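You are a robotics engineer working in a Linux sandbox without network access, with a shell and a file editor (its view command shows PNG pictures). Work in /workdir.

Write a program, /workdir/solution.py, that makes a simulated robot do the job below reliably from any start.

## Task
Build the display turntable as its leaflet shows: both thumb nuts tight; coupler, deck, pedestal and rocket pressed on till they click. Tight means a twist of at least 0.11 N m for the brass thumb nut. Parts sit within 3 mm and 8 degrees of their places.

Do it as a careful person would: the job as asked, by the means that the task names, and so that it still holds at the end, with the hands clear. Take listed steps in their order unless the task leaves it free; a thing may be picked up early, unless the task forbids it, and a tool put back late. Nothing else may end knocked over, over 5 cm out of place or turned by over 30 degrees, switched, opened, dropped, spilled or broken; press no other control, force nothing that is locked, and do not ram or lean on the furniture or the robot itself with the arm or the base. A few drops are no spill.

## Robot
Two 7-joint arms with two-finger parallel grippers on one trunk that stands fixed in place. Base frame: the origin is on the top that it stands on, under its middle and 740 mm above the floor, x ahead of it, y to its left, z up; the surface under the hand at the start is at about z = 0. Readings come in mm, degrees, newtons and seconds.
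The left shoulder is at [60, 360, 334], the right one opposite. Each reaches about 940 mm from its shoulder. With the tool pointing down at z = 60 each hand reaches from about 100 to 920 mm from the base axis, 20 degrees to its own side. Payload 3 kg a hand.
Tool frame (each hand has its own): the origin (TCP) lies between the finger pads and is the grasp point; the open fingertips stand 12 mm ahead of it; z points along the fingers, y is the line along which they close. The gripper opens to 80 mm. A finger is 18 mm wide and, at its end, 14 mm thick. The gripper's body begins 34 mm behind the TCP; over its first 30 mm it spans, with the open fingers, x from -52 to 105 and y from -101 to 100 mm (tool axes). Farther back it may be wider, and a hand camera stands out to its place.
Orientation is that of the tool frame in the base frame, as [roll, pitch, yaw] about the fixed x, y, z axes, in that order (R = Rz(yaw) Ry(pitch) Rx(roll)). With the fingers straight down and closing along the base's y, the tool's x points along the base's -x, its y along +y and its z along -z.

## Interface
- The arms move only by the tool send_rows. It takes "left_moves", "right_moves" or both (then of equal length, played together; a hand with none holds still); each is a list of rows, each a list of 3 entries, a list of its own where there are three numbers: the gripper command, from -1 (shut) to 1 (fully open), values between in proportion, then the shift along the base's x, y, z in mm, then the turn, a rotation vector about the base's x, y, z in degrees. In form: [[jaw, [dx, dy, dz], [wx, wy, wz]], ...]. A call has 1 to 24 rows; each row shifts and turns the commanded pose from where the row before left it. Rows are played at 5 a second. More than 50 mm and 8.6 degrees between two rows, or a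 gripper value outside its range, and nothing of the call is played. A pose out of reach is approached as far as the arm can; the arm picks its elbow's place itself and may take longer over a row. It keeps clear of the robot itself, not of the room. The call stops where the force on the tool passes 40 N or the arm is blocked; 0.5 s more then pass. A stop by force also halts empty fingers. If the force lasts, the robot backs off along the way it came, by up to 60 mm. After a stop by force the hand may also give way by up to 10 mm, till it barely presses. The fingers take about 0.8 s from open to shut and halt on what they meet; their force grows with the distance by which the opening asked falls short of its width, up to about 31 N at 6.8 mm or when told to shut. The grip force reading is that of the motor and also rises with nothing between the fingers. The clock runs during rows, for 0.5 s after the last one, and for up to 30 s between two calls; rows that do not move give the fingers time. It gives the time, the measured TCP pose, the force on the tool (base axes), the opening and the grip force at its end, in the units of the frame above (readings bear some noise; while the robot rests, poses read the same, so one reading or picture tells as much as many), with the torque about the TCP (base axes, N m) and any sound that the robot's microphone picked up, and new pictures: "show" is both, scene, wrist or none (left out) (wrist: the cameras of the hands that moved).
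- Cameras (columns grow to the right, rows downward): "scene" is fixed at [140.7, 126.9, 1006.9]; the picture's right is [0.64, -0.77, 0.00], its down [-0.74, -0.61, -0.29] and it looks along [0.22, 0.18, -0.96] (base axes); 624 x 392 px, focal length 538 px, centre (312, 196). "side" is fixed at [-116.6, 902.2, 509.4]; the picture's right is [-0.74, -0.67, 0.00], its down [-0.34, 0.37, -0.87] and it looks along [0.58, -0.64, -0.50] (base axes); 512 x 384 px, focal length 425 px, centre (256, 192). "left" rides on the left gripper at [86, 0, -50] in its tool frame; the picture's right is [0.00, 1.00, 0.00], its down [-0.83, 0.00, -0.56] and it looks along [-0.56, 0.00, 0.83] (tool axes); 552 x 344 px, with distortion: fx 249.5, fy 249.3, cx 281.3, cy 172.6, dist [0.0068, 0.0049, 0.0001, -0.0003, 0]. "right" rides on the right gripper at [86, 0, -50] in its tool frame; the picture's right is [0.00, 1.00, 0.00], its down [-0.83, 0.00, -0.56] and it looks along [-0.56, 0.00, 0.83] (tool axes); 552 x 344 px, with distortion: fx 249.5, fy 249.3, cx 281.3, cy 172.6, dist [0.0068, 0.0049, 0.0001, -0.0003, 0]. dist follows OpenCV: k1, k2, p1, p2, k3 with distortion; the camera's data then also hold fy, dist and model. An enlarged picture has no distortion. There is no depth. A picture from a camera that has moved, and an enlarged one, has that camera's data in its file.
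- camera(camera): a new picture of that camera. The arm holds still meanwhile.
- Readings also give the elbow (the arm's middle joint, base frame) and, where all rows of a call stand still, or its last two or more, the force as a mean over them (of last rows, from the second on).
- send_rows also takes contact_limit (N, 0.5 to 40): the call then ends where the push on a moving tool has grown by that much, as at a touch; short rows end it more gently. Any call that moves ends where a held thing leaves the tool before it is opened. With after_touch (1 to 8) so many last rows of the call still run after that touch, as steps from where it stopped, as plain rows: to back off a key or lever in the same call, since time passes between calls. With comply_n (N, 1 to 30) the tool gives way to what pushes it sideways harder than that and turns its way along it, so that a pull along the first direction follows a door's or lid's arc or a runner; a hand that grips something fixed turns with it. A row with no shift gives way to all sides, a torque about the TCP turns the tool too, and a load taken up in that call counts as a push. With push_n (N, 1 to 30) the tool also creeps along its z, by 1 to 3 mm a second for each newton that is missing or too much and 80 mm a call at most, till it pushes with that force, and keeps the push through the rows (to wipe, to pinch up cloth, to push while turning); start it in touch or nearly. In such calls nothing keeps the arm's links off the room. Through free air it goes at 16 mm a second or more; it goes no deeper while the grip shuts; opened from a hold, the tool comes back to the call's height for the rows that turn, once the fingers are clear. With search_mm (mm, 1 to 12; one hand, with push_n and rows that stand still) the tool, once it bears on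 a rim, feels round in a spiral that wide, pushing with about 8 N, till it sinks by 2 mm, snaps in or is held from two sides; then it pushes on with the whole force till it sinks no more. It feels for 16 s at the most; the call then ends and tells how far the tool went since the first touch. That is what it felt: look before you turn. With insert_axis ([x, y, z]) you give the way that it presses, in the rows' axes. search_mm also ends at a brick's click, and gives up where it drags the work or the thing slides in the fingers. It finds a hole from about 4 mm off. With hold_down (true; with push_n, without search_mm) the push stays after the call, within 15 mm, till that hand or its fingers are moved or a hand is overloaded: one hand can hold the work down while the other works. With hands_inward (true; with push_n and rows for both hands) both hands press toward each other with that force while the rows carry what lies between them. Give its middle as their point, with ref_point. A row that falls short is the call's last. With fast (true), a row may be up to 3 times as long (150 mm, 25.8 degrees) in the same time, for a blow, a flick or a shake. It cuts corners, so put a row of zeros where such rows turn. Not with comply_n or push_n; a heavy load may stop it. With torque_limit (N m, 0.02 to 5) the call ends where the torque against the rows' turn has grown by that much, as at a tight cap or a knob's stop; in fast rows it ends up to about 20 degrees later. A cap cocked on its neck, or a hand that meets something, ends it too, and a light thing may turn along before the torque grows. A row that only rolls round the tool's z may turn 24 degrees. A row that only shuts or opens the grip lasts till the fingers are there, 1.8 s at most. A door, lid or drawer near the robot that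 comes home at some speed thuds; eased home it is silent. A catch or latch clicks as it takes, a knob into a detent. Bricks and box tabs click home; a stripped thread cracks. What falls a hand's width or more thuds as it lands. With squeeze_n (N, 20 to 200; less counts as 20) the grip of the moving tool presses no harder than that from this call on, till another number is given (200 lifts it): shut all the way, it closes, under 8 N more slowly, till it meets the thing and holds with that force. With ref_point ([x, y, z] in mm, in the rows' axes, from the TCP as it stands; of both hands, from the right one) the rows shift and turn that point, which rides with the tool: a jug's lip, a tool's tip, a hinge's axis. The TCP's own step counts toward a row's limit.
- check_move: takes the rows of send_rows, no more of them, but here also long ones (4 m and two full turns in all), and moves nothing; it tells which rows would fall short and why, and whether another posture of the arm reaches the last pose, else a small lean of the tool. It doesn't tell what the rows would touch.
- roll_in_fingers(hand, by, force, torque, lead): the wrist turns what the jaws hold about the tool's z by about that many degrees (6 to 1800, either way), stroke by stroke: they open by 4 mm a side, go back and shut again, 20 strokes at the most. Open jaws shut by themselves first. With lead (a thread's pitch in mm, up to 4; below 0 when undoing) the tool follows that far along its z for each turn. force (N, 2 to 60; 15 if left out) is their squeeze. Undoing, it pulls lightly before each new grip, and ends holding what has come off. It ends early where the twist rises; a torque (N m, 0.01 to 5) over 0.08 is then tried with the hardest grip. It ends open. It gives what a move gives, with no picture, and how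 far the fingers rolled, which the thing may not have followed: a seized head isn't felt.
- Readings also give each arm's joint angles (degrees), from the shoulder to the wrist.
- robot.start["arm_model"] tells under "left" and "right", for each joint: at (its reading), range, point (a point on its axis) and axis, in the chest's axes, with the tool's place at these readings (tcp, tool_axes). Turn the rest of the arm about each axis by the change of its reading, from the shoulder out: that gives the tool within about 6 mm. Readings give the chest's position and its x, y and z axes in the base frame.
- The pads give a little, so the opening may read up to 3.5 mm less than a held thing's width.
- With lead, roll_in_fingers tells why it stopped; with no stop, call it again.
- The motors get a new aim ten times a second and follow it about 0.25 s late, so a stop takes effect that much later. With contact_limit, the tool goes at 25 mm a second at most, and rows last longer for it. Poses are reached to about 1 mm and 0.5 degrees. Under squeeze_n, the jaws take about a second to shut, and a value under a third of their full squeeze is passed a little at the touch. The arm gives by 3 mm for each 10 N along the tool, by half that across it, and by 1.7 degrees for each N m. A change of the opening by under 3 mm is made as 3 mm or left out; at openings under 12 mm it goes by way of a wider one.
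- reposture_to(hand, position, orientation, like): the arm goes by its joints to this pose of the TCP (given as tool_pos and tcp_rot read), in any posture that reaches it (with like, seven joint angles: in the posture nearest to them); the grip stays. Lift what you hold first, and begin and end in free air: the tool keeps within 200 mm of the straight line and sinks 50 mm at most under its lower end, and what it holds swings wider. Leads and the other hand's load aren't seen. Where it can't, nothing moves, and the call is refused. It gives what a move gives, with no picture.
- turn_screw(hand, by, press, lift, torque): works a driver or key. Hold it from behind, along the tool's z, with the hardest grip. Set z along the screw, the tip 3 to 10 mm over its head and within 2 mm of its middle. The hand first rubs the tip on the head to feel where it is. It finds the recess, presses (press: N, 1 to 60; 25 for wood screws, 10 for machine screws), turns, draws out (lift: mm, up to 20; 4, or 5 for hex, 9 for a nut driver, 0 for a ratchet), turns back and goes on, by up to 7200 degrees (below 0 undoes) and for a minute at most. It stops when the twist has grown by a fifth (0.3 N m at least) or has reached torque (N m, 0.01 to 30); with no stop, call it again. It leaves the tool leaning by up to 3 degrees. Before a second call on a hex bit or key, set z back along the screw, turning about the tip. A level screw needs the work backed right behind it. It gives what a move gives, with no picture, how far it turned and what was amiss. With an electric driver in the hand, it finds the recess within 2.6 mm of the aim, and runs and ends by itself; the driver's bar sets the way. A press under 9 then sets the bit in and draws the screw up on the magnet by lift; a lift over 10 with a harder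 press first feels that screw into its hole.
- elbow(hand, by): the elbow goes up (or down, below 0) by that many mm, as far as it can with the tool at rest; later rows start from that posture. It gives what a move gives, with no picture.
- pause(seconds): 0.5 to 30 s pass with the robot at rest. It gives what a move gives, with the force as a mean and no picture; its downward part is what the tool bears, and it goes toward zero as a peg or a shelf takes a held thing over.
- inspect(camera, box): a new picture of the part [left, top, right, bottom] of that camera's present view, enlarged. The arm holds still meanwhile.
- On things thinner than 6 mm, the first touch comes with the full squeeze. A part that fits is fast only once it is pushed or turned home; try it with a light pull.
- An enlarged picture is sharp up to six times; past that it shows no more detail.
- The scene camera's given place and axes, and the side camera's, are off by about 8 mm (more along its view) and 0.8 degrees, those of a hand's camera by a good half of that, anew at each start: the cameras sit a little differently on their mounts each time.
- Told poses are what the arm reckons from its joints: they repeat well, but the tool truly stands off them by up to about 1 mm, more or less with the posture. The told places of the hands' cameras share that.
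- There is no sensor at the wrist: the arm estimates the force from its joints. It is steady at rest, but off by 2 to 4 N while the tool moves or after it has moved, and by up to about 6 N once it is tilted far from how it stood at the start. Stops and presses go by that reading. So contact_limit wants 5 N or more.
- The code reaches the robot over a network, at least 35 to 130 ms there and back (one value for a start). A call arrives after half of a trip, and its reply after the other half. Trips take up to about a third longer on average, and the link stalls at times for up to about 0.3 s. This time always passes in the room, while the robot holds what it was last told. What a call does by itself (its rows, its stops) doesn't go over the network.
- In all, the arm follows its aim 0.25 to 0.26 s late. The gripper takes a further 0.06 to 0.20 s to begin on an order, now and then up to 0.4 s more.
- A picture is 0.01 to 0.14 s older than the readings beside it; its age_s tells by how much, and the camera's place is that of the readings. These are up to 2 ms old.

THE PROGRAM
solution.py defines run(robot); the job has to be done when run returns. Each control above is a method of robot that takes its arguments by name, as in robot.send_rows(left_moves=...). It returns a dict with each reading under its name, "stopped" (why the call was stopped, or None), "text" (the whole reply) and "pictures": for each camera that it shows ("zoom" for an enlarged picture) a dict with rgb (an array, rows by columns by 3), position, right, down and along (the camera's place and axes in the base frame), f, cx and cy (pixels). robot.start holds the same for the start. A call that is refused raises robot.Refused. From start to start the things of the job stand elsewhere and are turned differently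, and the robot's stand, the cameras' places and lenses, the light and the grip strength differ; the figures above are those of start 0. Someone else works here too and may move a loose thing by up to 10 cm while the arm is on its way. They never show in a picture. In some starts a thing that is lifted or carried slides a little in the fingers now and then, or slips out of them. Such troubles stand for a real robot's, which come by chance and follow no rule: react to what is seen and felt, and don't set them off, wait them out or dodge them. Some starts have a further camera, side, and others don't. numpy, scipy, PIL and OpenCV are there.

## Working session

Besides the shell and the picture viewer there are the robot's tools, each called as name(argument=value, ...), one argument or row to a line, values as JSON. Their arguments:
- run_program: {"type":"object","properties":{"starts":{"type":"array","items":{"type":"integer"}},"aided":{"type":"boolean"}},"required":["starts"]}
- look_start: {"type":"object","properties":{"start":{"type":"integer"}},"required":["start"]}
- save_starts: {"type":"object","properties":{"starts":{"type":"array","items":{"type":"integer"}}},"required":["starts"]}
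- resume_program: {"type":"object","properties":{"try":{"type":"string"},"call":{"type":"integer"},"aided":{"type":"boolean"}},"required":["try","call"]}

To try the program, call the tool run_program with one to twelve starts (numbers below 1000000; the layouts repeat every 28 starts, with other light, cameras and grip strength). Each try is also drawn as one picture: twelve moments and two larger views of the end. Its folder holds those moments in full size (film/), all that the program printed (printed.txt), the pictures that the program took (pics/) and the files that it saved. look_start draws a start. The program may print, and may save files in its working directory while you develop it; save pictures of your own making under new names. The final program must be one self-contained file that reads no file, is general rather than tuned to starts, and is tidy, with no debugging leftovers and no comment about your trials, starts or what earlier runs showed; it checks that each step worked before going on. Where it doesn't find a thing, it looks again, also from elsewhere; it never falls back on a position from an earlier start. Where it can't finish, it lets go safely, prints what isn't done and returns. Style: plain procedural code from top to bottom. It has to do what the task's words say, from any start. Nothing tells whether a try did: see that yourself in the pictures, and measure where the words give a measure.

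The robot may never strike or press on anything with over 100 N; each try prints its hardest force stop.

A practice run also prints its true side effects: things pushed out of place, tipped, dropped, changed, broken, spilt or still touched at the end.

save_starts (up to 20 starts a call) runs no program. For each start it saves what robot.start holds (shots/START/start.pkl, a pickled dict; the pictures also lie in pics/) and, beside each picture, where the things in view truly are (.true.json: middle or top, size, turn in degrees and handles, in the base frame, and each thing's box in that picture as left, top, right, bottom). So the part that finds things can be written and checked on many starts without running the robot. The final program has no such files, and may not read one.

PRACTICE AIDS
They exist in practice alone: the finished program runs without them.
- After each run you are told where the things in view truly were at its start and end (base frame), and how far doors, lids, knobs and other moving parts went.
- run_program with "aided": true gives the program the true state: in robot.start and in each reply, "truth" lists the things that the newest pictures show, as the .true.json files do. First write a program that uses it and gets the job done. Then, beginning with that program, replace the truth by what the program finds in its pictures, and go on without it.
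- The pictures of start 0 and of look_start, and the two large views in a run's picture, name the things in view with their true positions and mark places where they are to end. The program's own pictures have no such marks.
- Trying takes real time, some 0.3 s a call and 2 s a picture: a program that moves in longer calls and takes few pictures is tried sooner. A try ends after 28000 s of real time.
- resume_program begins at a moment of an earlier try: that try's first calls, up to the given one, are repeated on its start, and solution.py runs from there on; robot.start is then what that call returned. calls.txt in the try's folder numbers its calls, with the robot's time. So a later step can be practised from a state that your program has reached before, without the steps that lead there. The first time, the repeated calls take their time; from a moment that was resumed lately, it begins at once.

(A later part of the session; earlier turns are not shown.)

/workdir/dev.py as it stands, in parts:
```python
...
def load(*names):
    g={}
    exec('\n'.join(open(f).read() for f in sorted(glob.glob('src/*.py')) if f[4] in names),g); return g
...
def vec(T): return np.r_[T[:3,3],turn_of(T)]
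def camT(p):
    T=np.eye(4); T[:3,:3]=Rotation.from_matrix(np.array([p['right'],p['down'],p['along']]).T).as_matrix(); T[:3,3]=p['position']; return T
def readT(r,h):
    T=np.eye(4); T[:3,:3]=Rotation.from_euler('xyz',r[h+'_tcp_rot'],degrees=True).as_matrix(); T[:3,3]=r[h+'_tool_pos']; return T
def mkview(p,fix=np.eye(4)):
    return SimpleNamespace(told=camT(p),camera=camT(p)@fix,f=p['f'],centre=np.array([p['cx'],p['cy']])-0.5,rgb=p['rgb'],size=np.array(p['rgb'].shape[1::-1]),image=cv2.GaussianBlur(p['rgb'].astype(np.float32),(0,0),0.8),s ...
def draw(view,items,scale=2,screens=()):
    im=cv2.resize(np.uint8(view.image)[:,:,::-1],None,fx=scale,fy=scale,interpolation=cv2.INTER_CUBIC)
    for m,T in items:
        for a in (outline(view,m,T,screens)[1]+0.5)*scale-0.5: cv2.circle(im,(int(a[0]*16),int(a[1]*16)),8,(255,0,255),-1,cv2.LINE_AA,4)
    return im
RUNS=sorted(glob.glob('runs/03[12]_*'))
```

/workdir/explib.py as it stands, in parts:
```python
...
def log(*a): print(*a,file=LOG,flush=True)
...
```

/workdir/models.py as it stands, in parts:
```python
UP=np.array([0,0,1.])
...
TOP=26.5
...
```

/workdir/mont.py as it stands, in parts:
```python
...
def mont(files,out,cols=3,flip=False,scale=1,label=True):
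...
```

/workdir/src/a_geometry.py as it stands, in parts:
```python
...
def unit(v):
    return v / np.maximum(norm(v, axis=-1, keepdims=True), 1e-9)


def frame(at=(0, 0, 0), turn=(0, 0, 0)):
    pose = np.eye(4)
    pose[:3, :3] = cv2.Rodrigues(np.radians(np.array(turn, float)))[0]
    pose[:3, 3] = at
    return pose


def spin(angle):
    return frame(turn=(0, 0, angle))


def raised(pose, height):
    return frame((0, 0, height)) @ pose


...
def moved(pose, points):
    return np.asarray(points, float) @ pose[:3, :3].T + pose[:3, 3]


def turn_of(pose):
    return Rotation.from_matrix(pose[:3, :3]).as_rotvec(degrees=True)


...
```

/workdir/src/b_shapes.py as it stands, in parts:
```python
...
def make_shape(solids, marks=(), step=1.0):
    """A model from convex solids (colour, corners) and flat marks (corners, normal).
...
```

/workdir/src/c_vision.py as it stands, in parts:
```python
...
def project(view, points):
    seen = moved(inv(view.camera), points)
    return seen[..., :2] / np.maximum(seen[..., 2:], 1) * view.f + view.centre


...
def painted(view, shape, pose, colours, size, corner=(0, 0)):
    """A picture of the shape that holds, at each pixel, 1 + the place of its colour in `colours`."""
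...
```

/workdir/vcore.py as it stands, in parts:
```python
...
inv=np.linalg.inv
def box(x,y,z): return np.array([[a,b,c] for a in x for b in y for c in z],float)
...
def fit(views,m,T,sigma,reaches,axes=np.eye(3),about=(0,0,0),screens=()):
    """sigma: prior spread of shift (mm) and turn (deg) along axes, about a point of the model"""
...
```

```bash
cd /workdir
cat > src/d_parts.py <<'EOF'

# ---------------------------------------------------------------- what is known about the things

def kind(colour, symmetry, rests=(), grips=(), **mounting):
    """`symmetry`: how many turns round its axis look alike (0: all). `rests`: (tilt, roll) of the ways it can lie."""
    return SimpleNamespace(colour=colour, symmetry=symmetry, rests=[(0, 0), *rests], grips=grips, **mounting)


KINDS = {
    "plinth": kind("white", 4),
    "leaflet": kind("white", 1),
    "rack": kind("black", 2),
    "spacer": kind("blue", 0, [(90, 0)]),
    "motor": kind("teal", 1),
    "nut": kind("brass", 0, [(90, 0), (180, 0)]),
    "post": kind("black", 2, [(90, 0), (90, 90)]),
    "coupler": kind("black", 4),
    "deck": kind("card", 0),
    "pedestal": kind("black", 0, [(90, 0)]),
    "rocket": kind("red", 4, [(102, 0), (95, 45)]),
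}

EOF
cat > src/e_search.py <<'EOF'

# ---------------------------------------------------------------- finding things by colour and outline

# Each colour as (log red/green, log blue/green, log brightness), less that of the wooden top: mean and spread.
COLOURS = {
    "wood": ((0, 0, -0.1), (0.025, 0.04, 0.35)), "card": ((0.07, -0.075, -0.1), (0.02, 0.03, 0.25)),
    "brass": ((0.1, -0.45, -0.25), (0.07, 0.14, 0.45)), "black": ((-0.09, 0.2, -0.9), (0.06, 0.09, 0.3)),
    "white": ((-0.125, 0.23, 0.42), (0.035, 0.05, 0.25)), "teal": ((-0.25, 0.23, 0.05), (0.07, 0.06, 0.35)),
    "blue": ((-0.35, 0.68, -0.6), (0.16, 0.18, 0.4)), "red": ((0.7, 0.15, -0.7), (0.28, 0.14, 0.45)),
    "steel": ((-0.12, 0.23, -0.15), (0.05, 0.07, 0.2)),
}


def read_colours(view):
    """Give the view, for each colour, a map of how surely each pixel has it."""
    logs = np.log(view.image + 6)
    tint, brightness = logs[..., [0, 2]] - logs[..., [1]], logs[..., 1]
    woody = tint[(tint[..., 0] > 0) & (tint[..., 0] < 0.35) & (tint[..., 1] > -0.6) & (tint[..., 1] < -0.1)]
    wood = np.array([0.12, -0.28])
    if len(woody) > 500:
        wood = np.percentile(woody, 30, axis=0) * [1, 0] + np.percentile(woody, 70, axis=0) * [0, 1]
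        for _ in range(4):
            wood = np.median(np.r_[[wood], woody[norm(woody - wood, axis=1) < 0.05]], axis=0)
    is_wood = np.float32(norm(tint - wood, axis=2) < 0.13)
    usual = np.median(brightness[is_wood > 0]) if is_wood.sum() > 500 else np.median(brightness) - 0.4
    level = (cv2.GaussianBlur(brightness * is_wood, (0, 0), 25) + 0.01 * usual) / (cv2.GaussianBlur(is_wood, (0, 0), 25) + 0.01)
    features = np.dstack([tint - wood, brightness - level])
    odds = {name: (1 + (((features - mean) / spread) ** 2).sum(2) / 6) ** -4.5 / np.prod(spread)
            for name, (mean, spread) in COLOURS.items()}
    view.clear = np.ones(is_wood.shape, np.float32)
    for shape, pose in view.screens:
        block_out(view, shape, pose)
    view.colours = {name: np.float32(value / sum(odds.values())) for name, value in odds.items()}


def block_out(view, shape, pose):
    """Leave out of the search what this shape covers in the view."""
    view.clear[cv2.dilate(painted(view, shape, pose, [None, *COLOURS], view.size), np.ones((5, 5))) > 0] = 0


def window(image, corner, size):
    return cv2.warpAffine(image, np.float32([[1, 0, -corner[0]], [0, 1, -corner[1]]]), tuple(map(int, size)), flags=cv2.INTER_NEAREST)


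def on_level(view, pixel, height):
    """The point at this height that the pixel shows."""
    ray = view.camera[:3, :3] @ np.r_[(pixel - view.centre) / view.f, 1]
    return view.camera[:3, 3] + ray * (height - view.camera[2, 3]) / min(ray[2], -0.1)


def match(view, shape, pose, colour, reach):
    """Slide the shape's coloured picture over the view. Gives the overlap (0 to 1) and the shift in pixels at the best place."""
    scale = view.f / max(moved(inv(view.camera) @ pose, shape.middle)[2], 40)
    rim, reach = int(max(3, (2.5 + 0.04 * shape.radius) * scale)), int(reach * scale) + 1
    pixels = np.clip(project(view, moved(pose, shape.corners)), -reach - 150, view.size + reach + 150)
    corner = np.int32(pixels.min(0)) - rim - 1
    size = np.int32(pixels.max(0)) + rim + 2 - corner
    names = list({name for name, _ in shape.solids if name})
    canvas = painted(view, shape, pose, names, size, corner)
    clear = window(view.clear, corner - reach, size + 2 * reach)

    def total(name, mask):
        share = clear * window(view.colours[name], corner - reach, size + 2 * reach) if name else clear
        return cv2.matchTemplate(share, np.float32(mask), cv2.TM_CCORR)

    seen = total(None, canvas > 0)
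    around = (cv2.dilate(canvas, cv2.getStructuringElement(cv2.MORPH_ELLIPSE, (2 * rim + 1,) * 2)) > 0) & (canvas == 0)
    common = sum(total(name, canvas == k + 1) for k, name in enumerate(names))
    least = (0.9 if shape.radius < 70 else 0.6 if shape.radius < 200 else 0.15) * np.count_nonzero(canvas)
    overlap = common / (np.maximum(seen, least) + total(colour, around) + 1) * (seen > 0.8 * least)
    _, best, _, place = cv2.minMaxLoc(overlap)
    return best, np.array(place) - reach


def settled(shape, pose, floor):
    return raised(pose, floor - moved(pose, shape.corners)[:, 2].min())


def ways_to_lie(name):
    """The poses in which the thing can rest, with its middle over the origin."""
    shape, known = SHAPES[name], KINDS[name]
    poses = []
    for tilt, roll in known.rests:
        span = 360 if tilt % 180 else 360 / known.symmetry if known.symmetry else 1
        yaws = np.arange(-102, -77, 6) if name == "leaflet" else np.arange(0, span, np.clip(500 / shape.radius, 6, 20))
        poses += [settled(shape, spin(yaw) @ frame(turn=(0, tilt, 0)) @ spin(roll) @ frame(-shape.middle), 0) for yaw in yaws]
    return poses


def floor_under(things, point):
    """The height of what a loose part at this point would rest on."""
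    heights = [0.0]
    for thing in things:
        x, y, _ = abs(moved(inv(thing.pose), point))
        if thing.name == "plinth" and max(x, y) < 90:
            heights.append(TOP)
        if thing.name == "rack" and x < 60 and y < 13:
            heights.append(7.8)
        if thing.name == "deck" and np.hypot(x, y) < 80:
            heights.append(thing.pose[2, 3] + 4)
    return max(heights)


def guesses(view, name, shape, supports):
    """Where in this view the thing may be: (overlap, pose) for each patch of its colour."""
    colour, poses = KINDS[name].colour, ways_to_lie(name)
    radius = min(shape.radius, 150) * view.f / norm(on_level(view, view.size / 2, 0) - view.camera[:3, 3])
    blurred = cv2.GaussianBlur(view.colours[colour] * view.clear, (0, 0), 0.25 * radius)
    peaks = (blurred >= cv2.dilate(blurred, np.ones((int(1.4 * radius) | 1,) * 2))) & (blurred > 0.15)
    found = []
    for pixel in np.argwhere(peaks)[np.argsort(-blurred[peaks])][:16, ::-1]:
        floor = max([0] + [height for height in (7.8, TOP, 72.7) if abs(floor_under(supports, on_level(view, pixel, height + 8)) - height) < 3])
        tries = []
        for pose in poses:
            middle = moved(pose, shape.middle) + floor * UP
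            pose = frame(on_level(view, pixel, middle[2]) - middle + floor * UP) @ pose
            tries.append(slid(view, shape, pose, colour, 0.8 * shape.radius))
        for _, pose in sorted(tries, key=lambda entry: -entry[0])[:3]:
            found.append(slid(view, shape, slid(view, shape, pose, colour, 0.3 * shape.radius)[1], colour, 3))
    return [entry for entry in found if entry[0] > 0.35]


def slid(view, shape, pose, colour, reach):
    overlap, shift = match(view, shape, pose, colour, reach)
    middle = moved(pose, shape.middle)
    return overlap, frame(on_level(view, project(view, middle) + shift, middle[2]) - middle) @ pose


def detect(views, names, supports=(), shapes=SHAPES):
    """The things of these kinds that the views show, the surest first."""
    found = []
    for name in names:
        shape = shapes[name]
        for view in views:
            for overlap, pose in guesses(view, name, shape, supports):
                pose, share = fit([view], shape, pose, np.array([3, 3, 0, 0, 0, 8]), 2 + 0.04 * shape.radius)
                overlap = max(0.8 * overlap, match(view, shape, pose, KINDS[name].colour, 0)[0])
                found.append(SimpleNamespace(name=name, shape=shape, pose=pose, sureness=overlap * share))
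    things = []
    for thing in sorted(found, key=lambda thing: -thing.sureness):
        if thing.sureness > 0.3 and not any(overlapping(thing, other) for other in things):
            things.append(thing)
    return things


def overlapping(a, b):
    distance = norm(moved(a.pose, a.shape.middle) - moved(b.pose, b.shape.middle))
    if KINDS[a.name].colour != KINDS[b.name].colour:
        return distance < 12
    return distance < 0.9 * max(a.shape.radius, b.shape.radius) and \
        cKDTree(moved(a.pose, a.shape.skin)).query(moved(b.pose, b.shape.middle))[0] < 0.6 * b.shape.radius or distance < 12


def finger_shape(opening):
    """The two fingers in the tool frame, with the lines on them that the hand camera sees best."""
    solids, marks = [], []
    for side in (1, -1):
        def out(*offsets):
            return [side * (opening / 2 + offset) for offset in offsets]
        solids += [("black", box((-8.75, 8.75), out(0, 9.55), (-9, 10.8))),
                   (None, box((-9.2, 9.2), out(-0.4, 15), (-9, 11.8))), (None, box((-11, 11), out(0, 27), (-40, -9)))]
    return make_shape(solids, step=5)

EOF
cat > t11.py <<'EOF'
from dev import *; from mont import mont
globals().update(load(*'abcde'))
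def pads(w): return make_shape([("black", box((-8.75, 8.75), (s*w/2,s*(w/2+9.55)), (-9, 10.8))) for s in (1,-1)],step=5)
def fing(w):
    lines=[((3,10.8),(8.5,10.8)),((9.55,7),(9.55,-5)),((14.35,6),(14.35,-4))]
    return make_shape([(None,box((0,1),(0,1),(-101,-100)))],[(np.array([(8.75,s*(w/2+y),z) for y,z in l]),np.array([1.,0,0])) for l in lines for s in (1,-1)],0.4)
out={}; ims=[]
for r in RUNS:
    D=pickle.load(open(r+'/L.pkl','rb')); L=D['L']; Mt=inv(readT(D['now'],'left'))@camT(D['start']['left'])
    F=[p for p in L if p['name']=='finger']; w=F[0]['read']['left_opening']; m=fing(w); pd=pads(w); res=[]
    for p in F[::-1]:
        v=mkview(p); v.camera=Mt; read_colours(v); c=[]
        ray=unit(-Mt[:3,3])
        for d in range(-12,13,2):
            T=frame(d*ray); ov,sh=match(v,pd,T,'black',12); z=moved(inv(Mt)@T,(0,0,0))[2]
            c.append((ov,frame(Mt[:3,:2]@sh*z/v.f)@T))
        ov,T0=max(c,key=lambda a:a[0]); T,sc=fit([v],m,T0,np.array([2,2,2,0,0,0.5]),2.5,about=(0,0,0)); res.append((round(ov,2),vec(T0)[:3],vec(T)[:3],round(sc,2)))
    ims.append(draw(v,[(m,T)],0.7))
    M=inv(T)@Mt; fv=v; P=[p for p in L if p['name']=='plinth']; t=[t for t in D['truth'] if 'plinth' in t['name']][0]
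    msg=''
    if P:
        pv=mkview(P[0]); tool=pv.told@inv(Mt); PL=frame((*t['centre'][:2],0),(0,0,t['yaw']))
        for it in range(2):
            pv.camera=tool@M
            PL,s1=fit([pv],SHAPES['plinth'],PL,np.array([6,6,3,1,1,2]),6)
            tilt=turn_of(PL@inv(spin(np.degrees(np.arctan2(PL[1,0],PL[0,0])))))
            C=frame(pv.camera[:3,3],-tilt)@frame(-pv.camera[:3,3]); M=inv(tool)@C@pv.camera; PL=C@PL
            fv.camera=M; T,sc=fit([fv],m,np.eye(4),np.array([3,3,3,0,0,1]),1.5,about=(0,0,0)); M=inv(T)@M
        msg=f"plinth {vec(PL)[:3]-[*t['centre'][:2],0]} {vec(PL)[5]-t['yaw']:.1f} {s1:.2f} {sc:.2f}"
    print(r[-2:],*res[-1],'|',*res[0][2:],msg); out[r]=inv(Mt)@M
pickle.dump(out,open('fix031.pkl','wb')); mont(ims,'v/a.png',4,True)
EOF
time python3 t11.py
```

```text
28 0.6 [-3.    2.23  4.5 ] [-2.41  2.11  5.47] 0.72 | [-4.    1.12 -6.16] 0.32 plinth [ 0.59 -0.38  5.87] 0.1 0.95 0.72
29 0.66 [-0.58  2.45  8.33] [-0.74  2.19 10.26] 0.83 | [-0.68  2.13  8.54] 0.79 plinth [ 1.25 -1.09  5.99] 0.1 0.97 0.84
30 0.01 [ 3.89 -3.7  -3.91] [ 3.43 -4.52 -1.89] 0.45 | [ 3.43 -4.52 -1.89] 0.45 
31 0.57 [-2.18 -0.82 -5.84] [-1.48 -0.89 -7.53] 0.94 | [-1.49 -0.82 -2.76] 0.75 plinth [-2.32  0.38 -0.14] 0.3 0.83 0.94
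34 0.62 [-3.16  0.73  8.73] [-2.51  0.63 10.11] 0.71 | [-2.43  0.63  8.92] 0.79 plinth [0.92 0.73 6.48] 0.4 0.98 0.73
36 0.01 [-7.91  5.96 -3.19] [-7.94  6.28 -1.76] 0.46 | [-11.33  -6.42   4.36] 0.22 plinth [ 2.45 -3.84 -7.67] 0.9 0.40 0.57
37 0.52 [-3.99 -0.62  1.66] [-3.04 -0.43  1.4 ] 0.72 | [-3.04 -0.43  1.4 ] 0.72 
38 0.67 [-5.04 -2.45 -5.62] [-2.6  -3.12 -7.63] 0.74 | [-2.56 -3.14 -6.54] 0.69 plinth [-0.2  -0.25  1.18] 0.1 0.96 0.94
39 0.67 [-0.52  3.54 -0.35] [-0.23  3.24  0.35] 0.9 | [-0.14  3.35 -0.85] 0.91 plinth [0.87 0.01 4.36] -1.3 0.98 0.90
40 0.69 [0.57 3.84 2.57] [1.14 3.7  1.69] 0.84 | [1.18 3.62 2.39] 0.69 plinth [1.21 0.45 3.8 ] -0.2 0.97 0.84
42 0.01 [-18.71 -11.99   0.37] [-18.09 -11.84   1.12] 0.32 | [-14.33  12.33   0.73] 0.34 plinth [ 0.91  4.23 -0.48] -0.6 0.35 0.36
43 0.62 [-4.79  0.09  9.79] [-4.25  0.02  9.25] 0.72 | [-4.3   0.05 10.2 ] 0.75 plinth [2.33 0.33 5.69] -0.3 0.96 0.63
45 0.67 [ 0.38 -0.    2.44] [1.51 0.13 1.78] 0.84 | [1.6  0.18 0.32] 0.84 plinth [1.13 0.29 4.42] -0.3 0.97 0.85
48 0.66 [ 0.71 -0.04  9.2 ] [ 0.66 -0.09  9.23] 0.8 | [ 0.69 -0.03  9.97] 0.69 plinth [ 1.19 -0.6   4.63] -0.4 0.96 0.84
50 0.66 [-3.77  3.44  6.17] [-3.08  3.25  5.6 ] 0.79 | [-3.04  3.27  6.26] 0.7 plinth [0.26 0.08 2.1 ] -0.1 0.97 1.00
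53 0.61 [ 0.05  5.91 -2.15] [ 0.73  4.9  -4.4 ] 0.89 | [ 1.38  5.56 -2.85] 0.83 plinth [-1.26  1.21  2.12] 0.3 0.97 1.00
real	0m13.806s
user	0m13.655s
sys	0m0.617s
```

View /workdir/v/a.png

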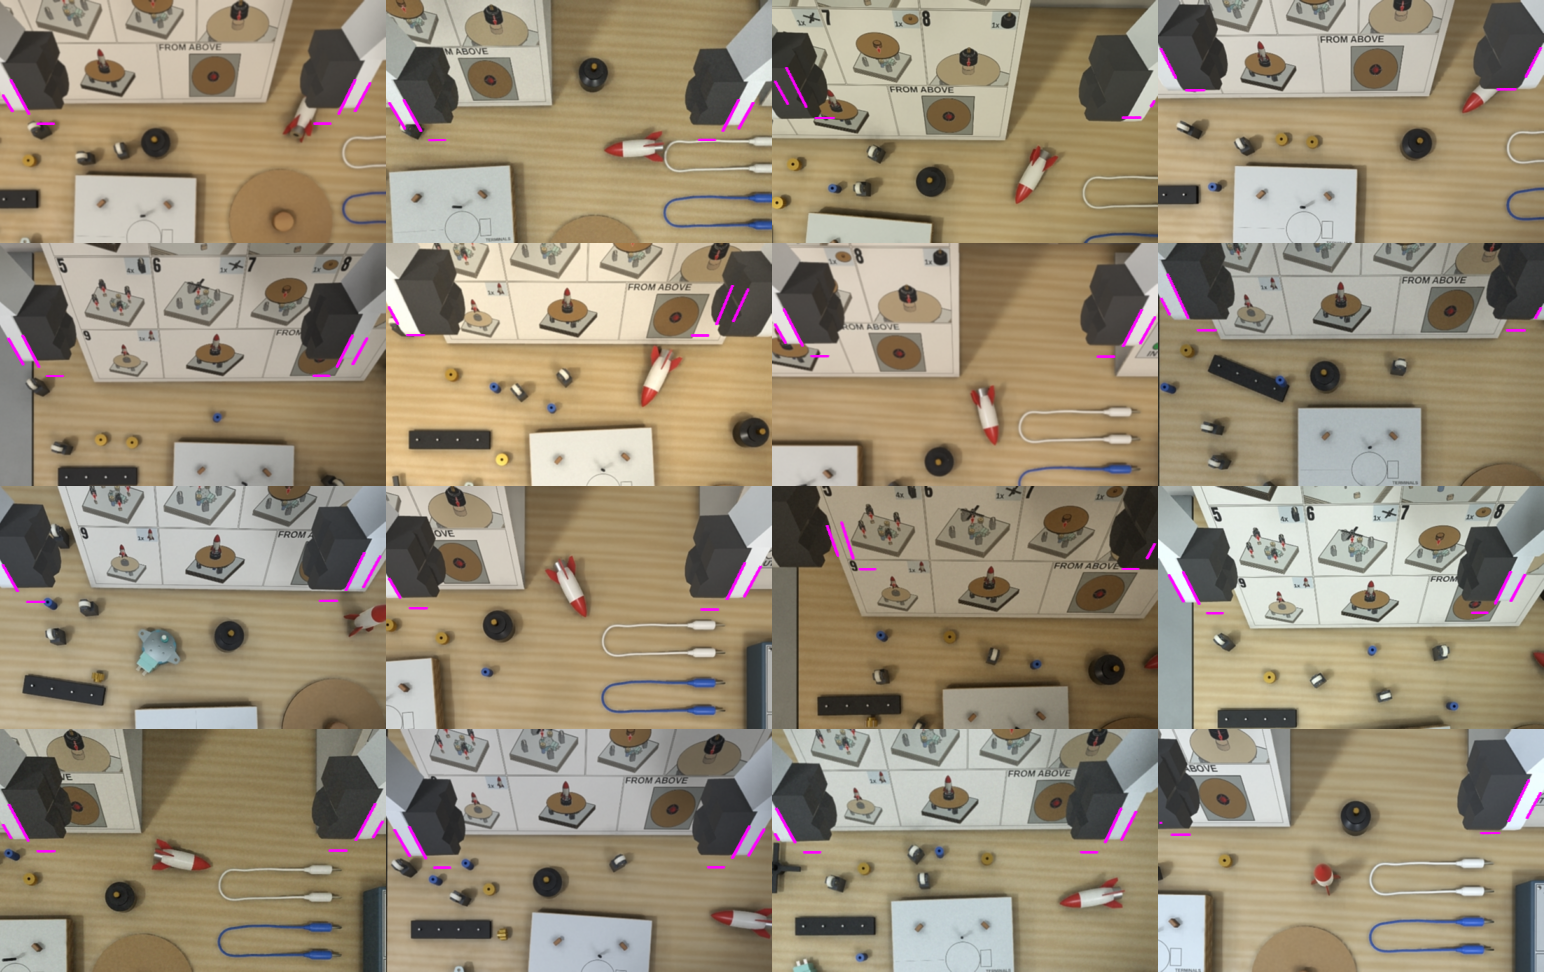

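```bash
cd /workdir; ls; ls src; wc -l src/*
```

```text
crops.py
dev.py
e1.py
e10.py
e11.py
e12.py
e13.py
e14.py
e15.py
e2.py
e3.py
e4.py
e5.py
e6.py
e7.py
e8.py
e9.py
explib.py
fix009.pkl
fix031.pkl
ik.py
kin.py
kin2.py
mkx.sh
models.py
mont.py
parts.py
pics
runs
shapefit.py
shots
sl.sh
solution.py
src
start0
summ.py
t1.py
t10.py
t11.py
t2.py
t3.py
t4.py
t5.py
t6.py
t7.py
t8.py
t9.py
v
vcore.py
xl.py
a_geometry.py
b_shapes.py
c_vision.py
d_parts.py
e_search.py
   59 src/a_geometry.py
  117 src/b_shapes.py
   94 src/c_vision.py
   22 src/d_parts.py
  163 src/e_search.py
  455 total
```

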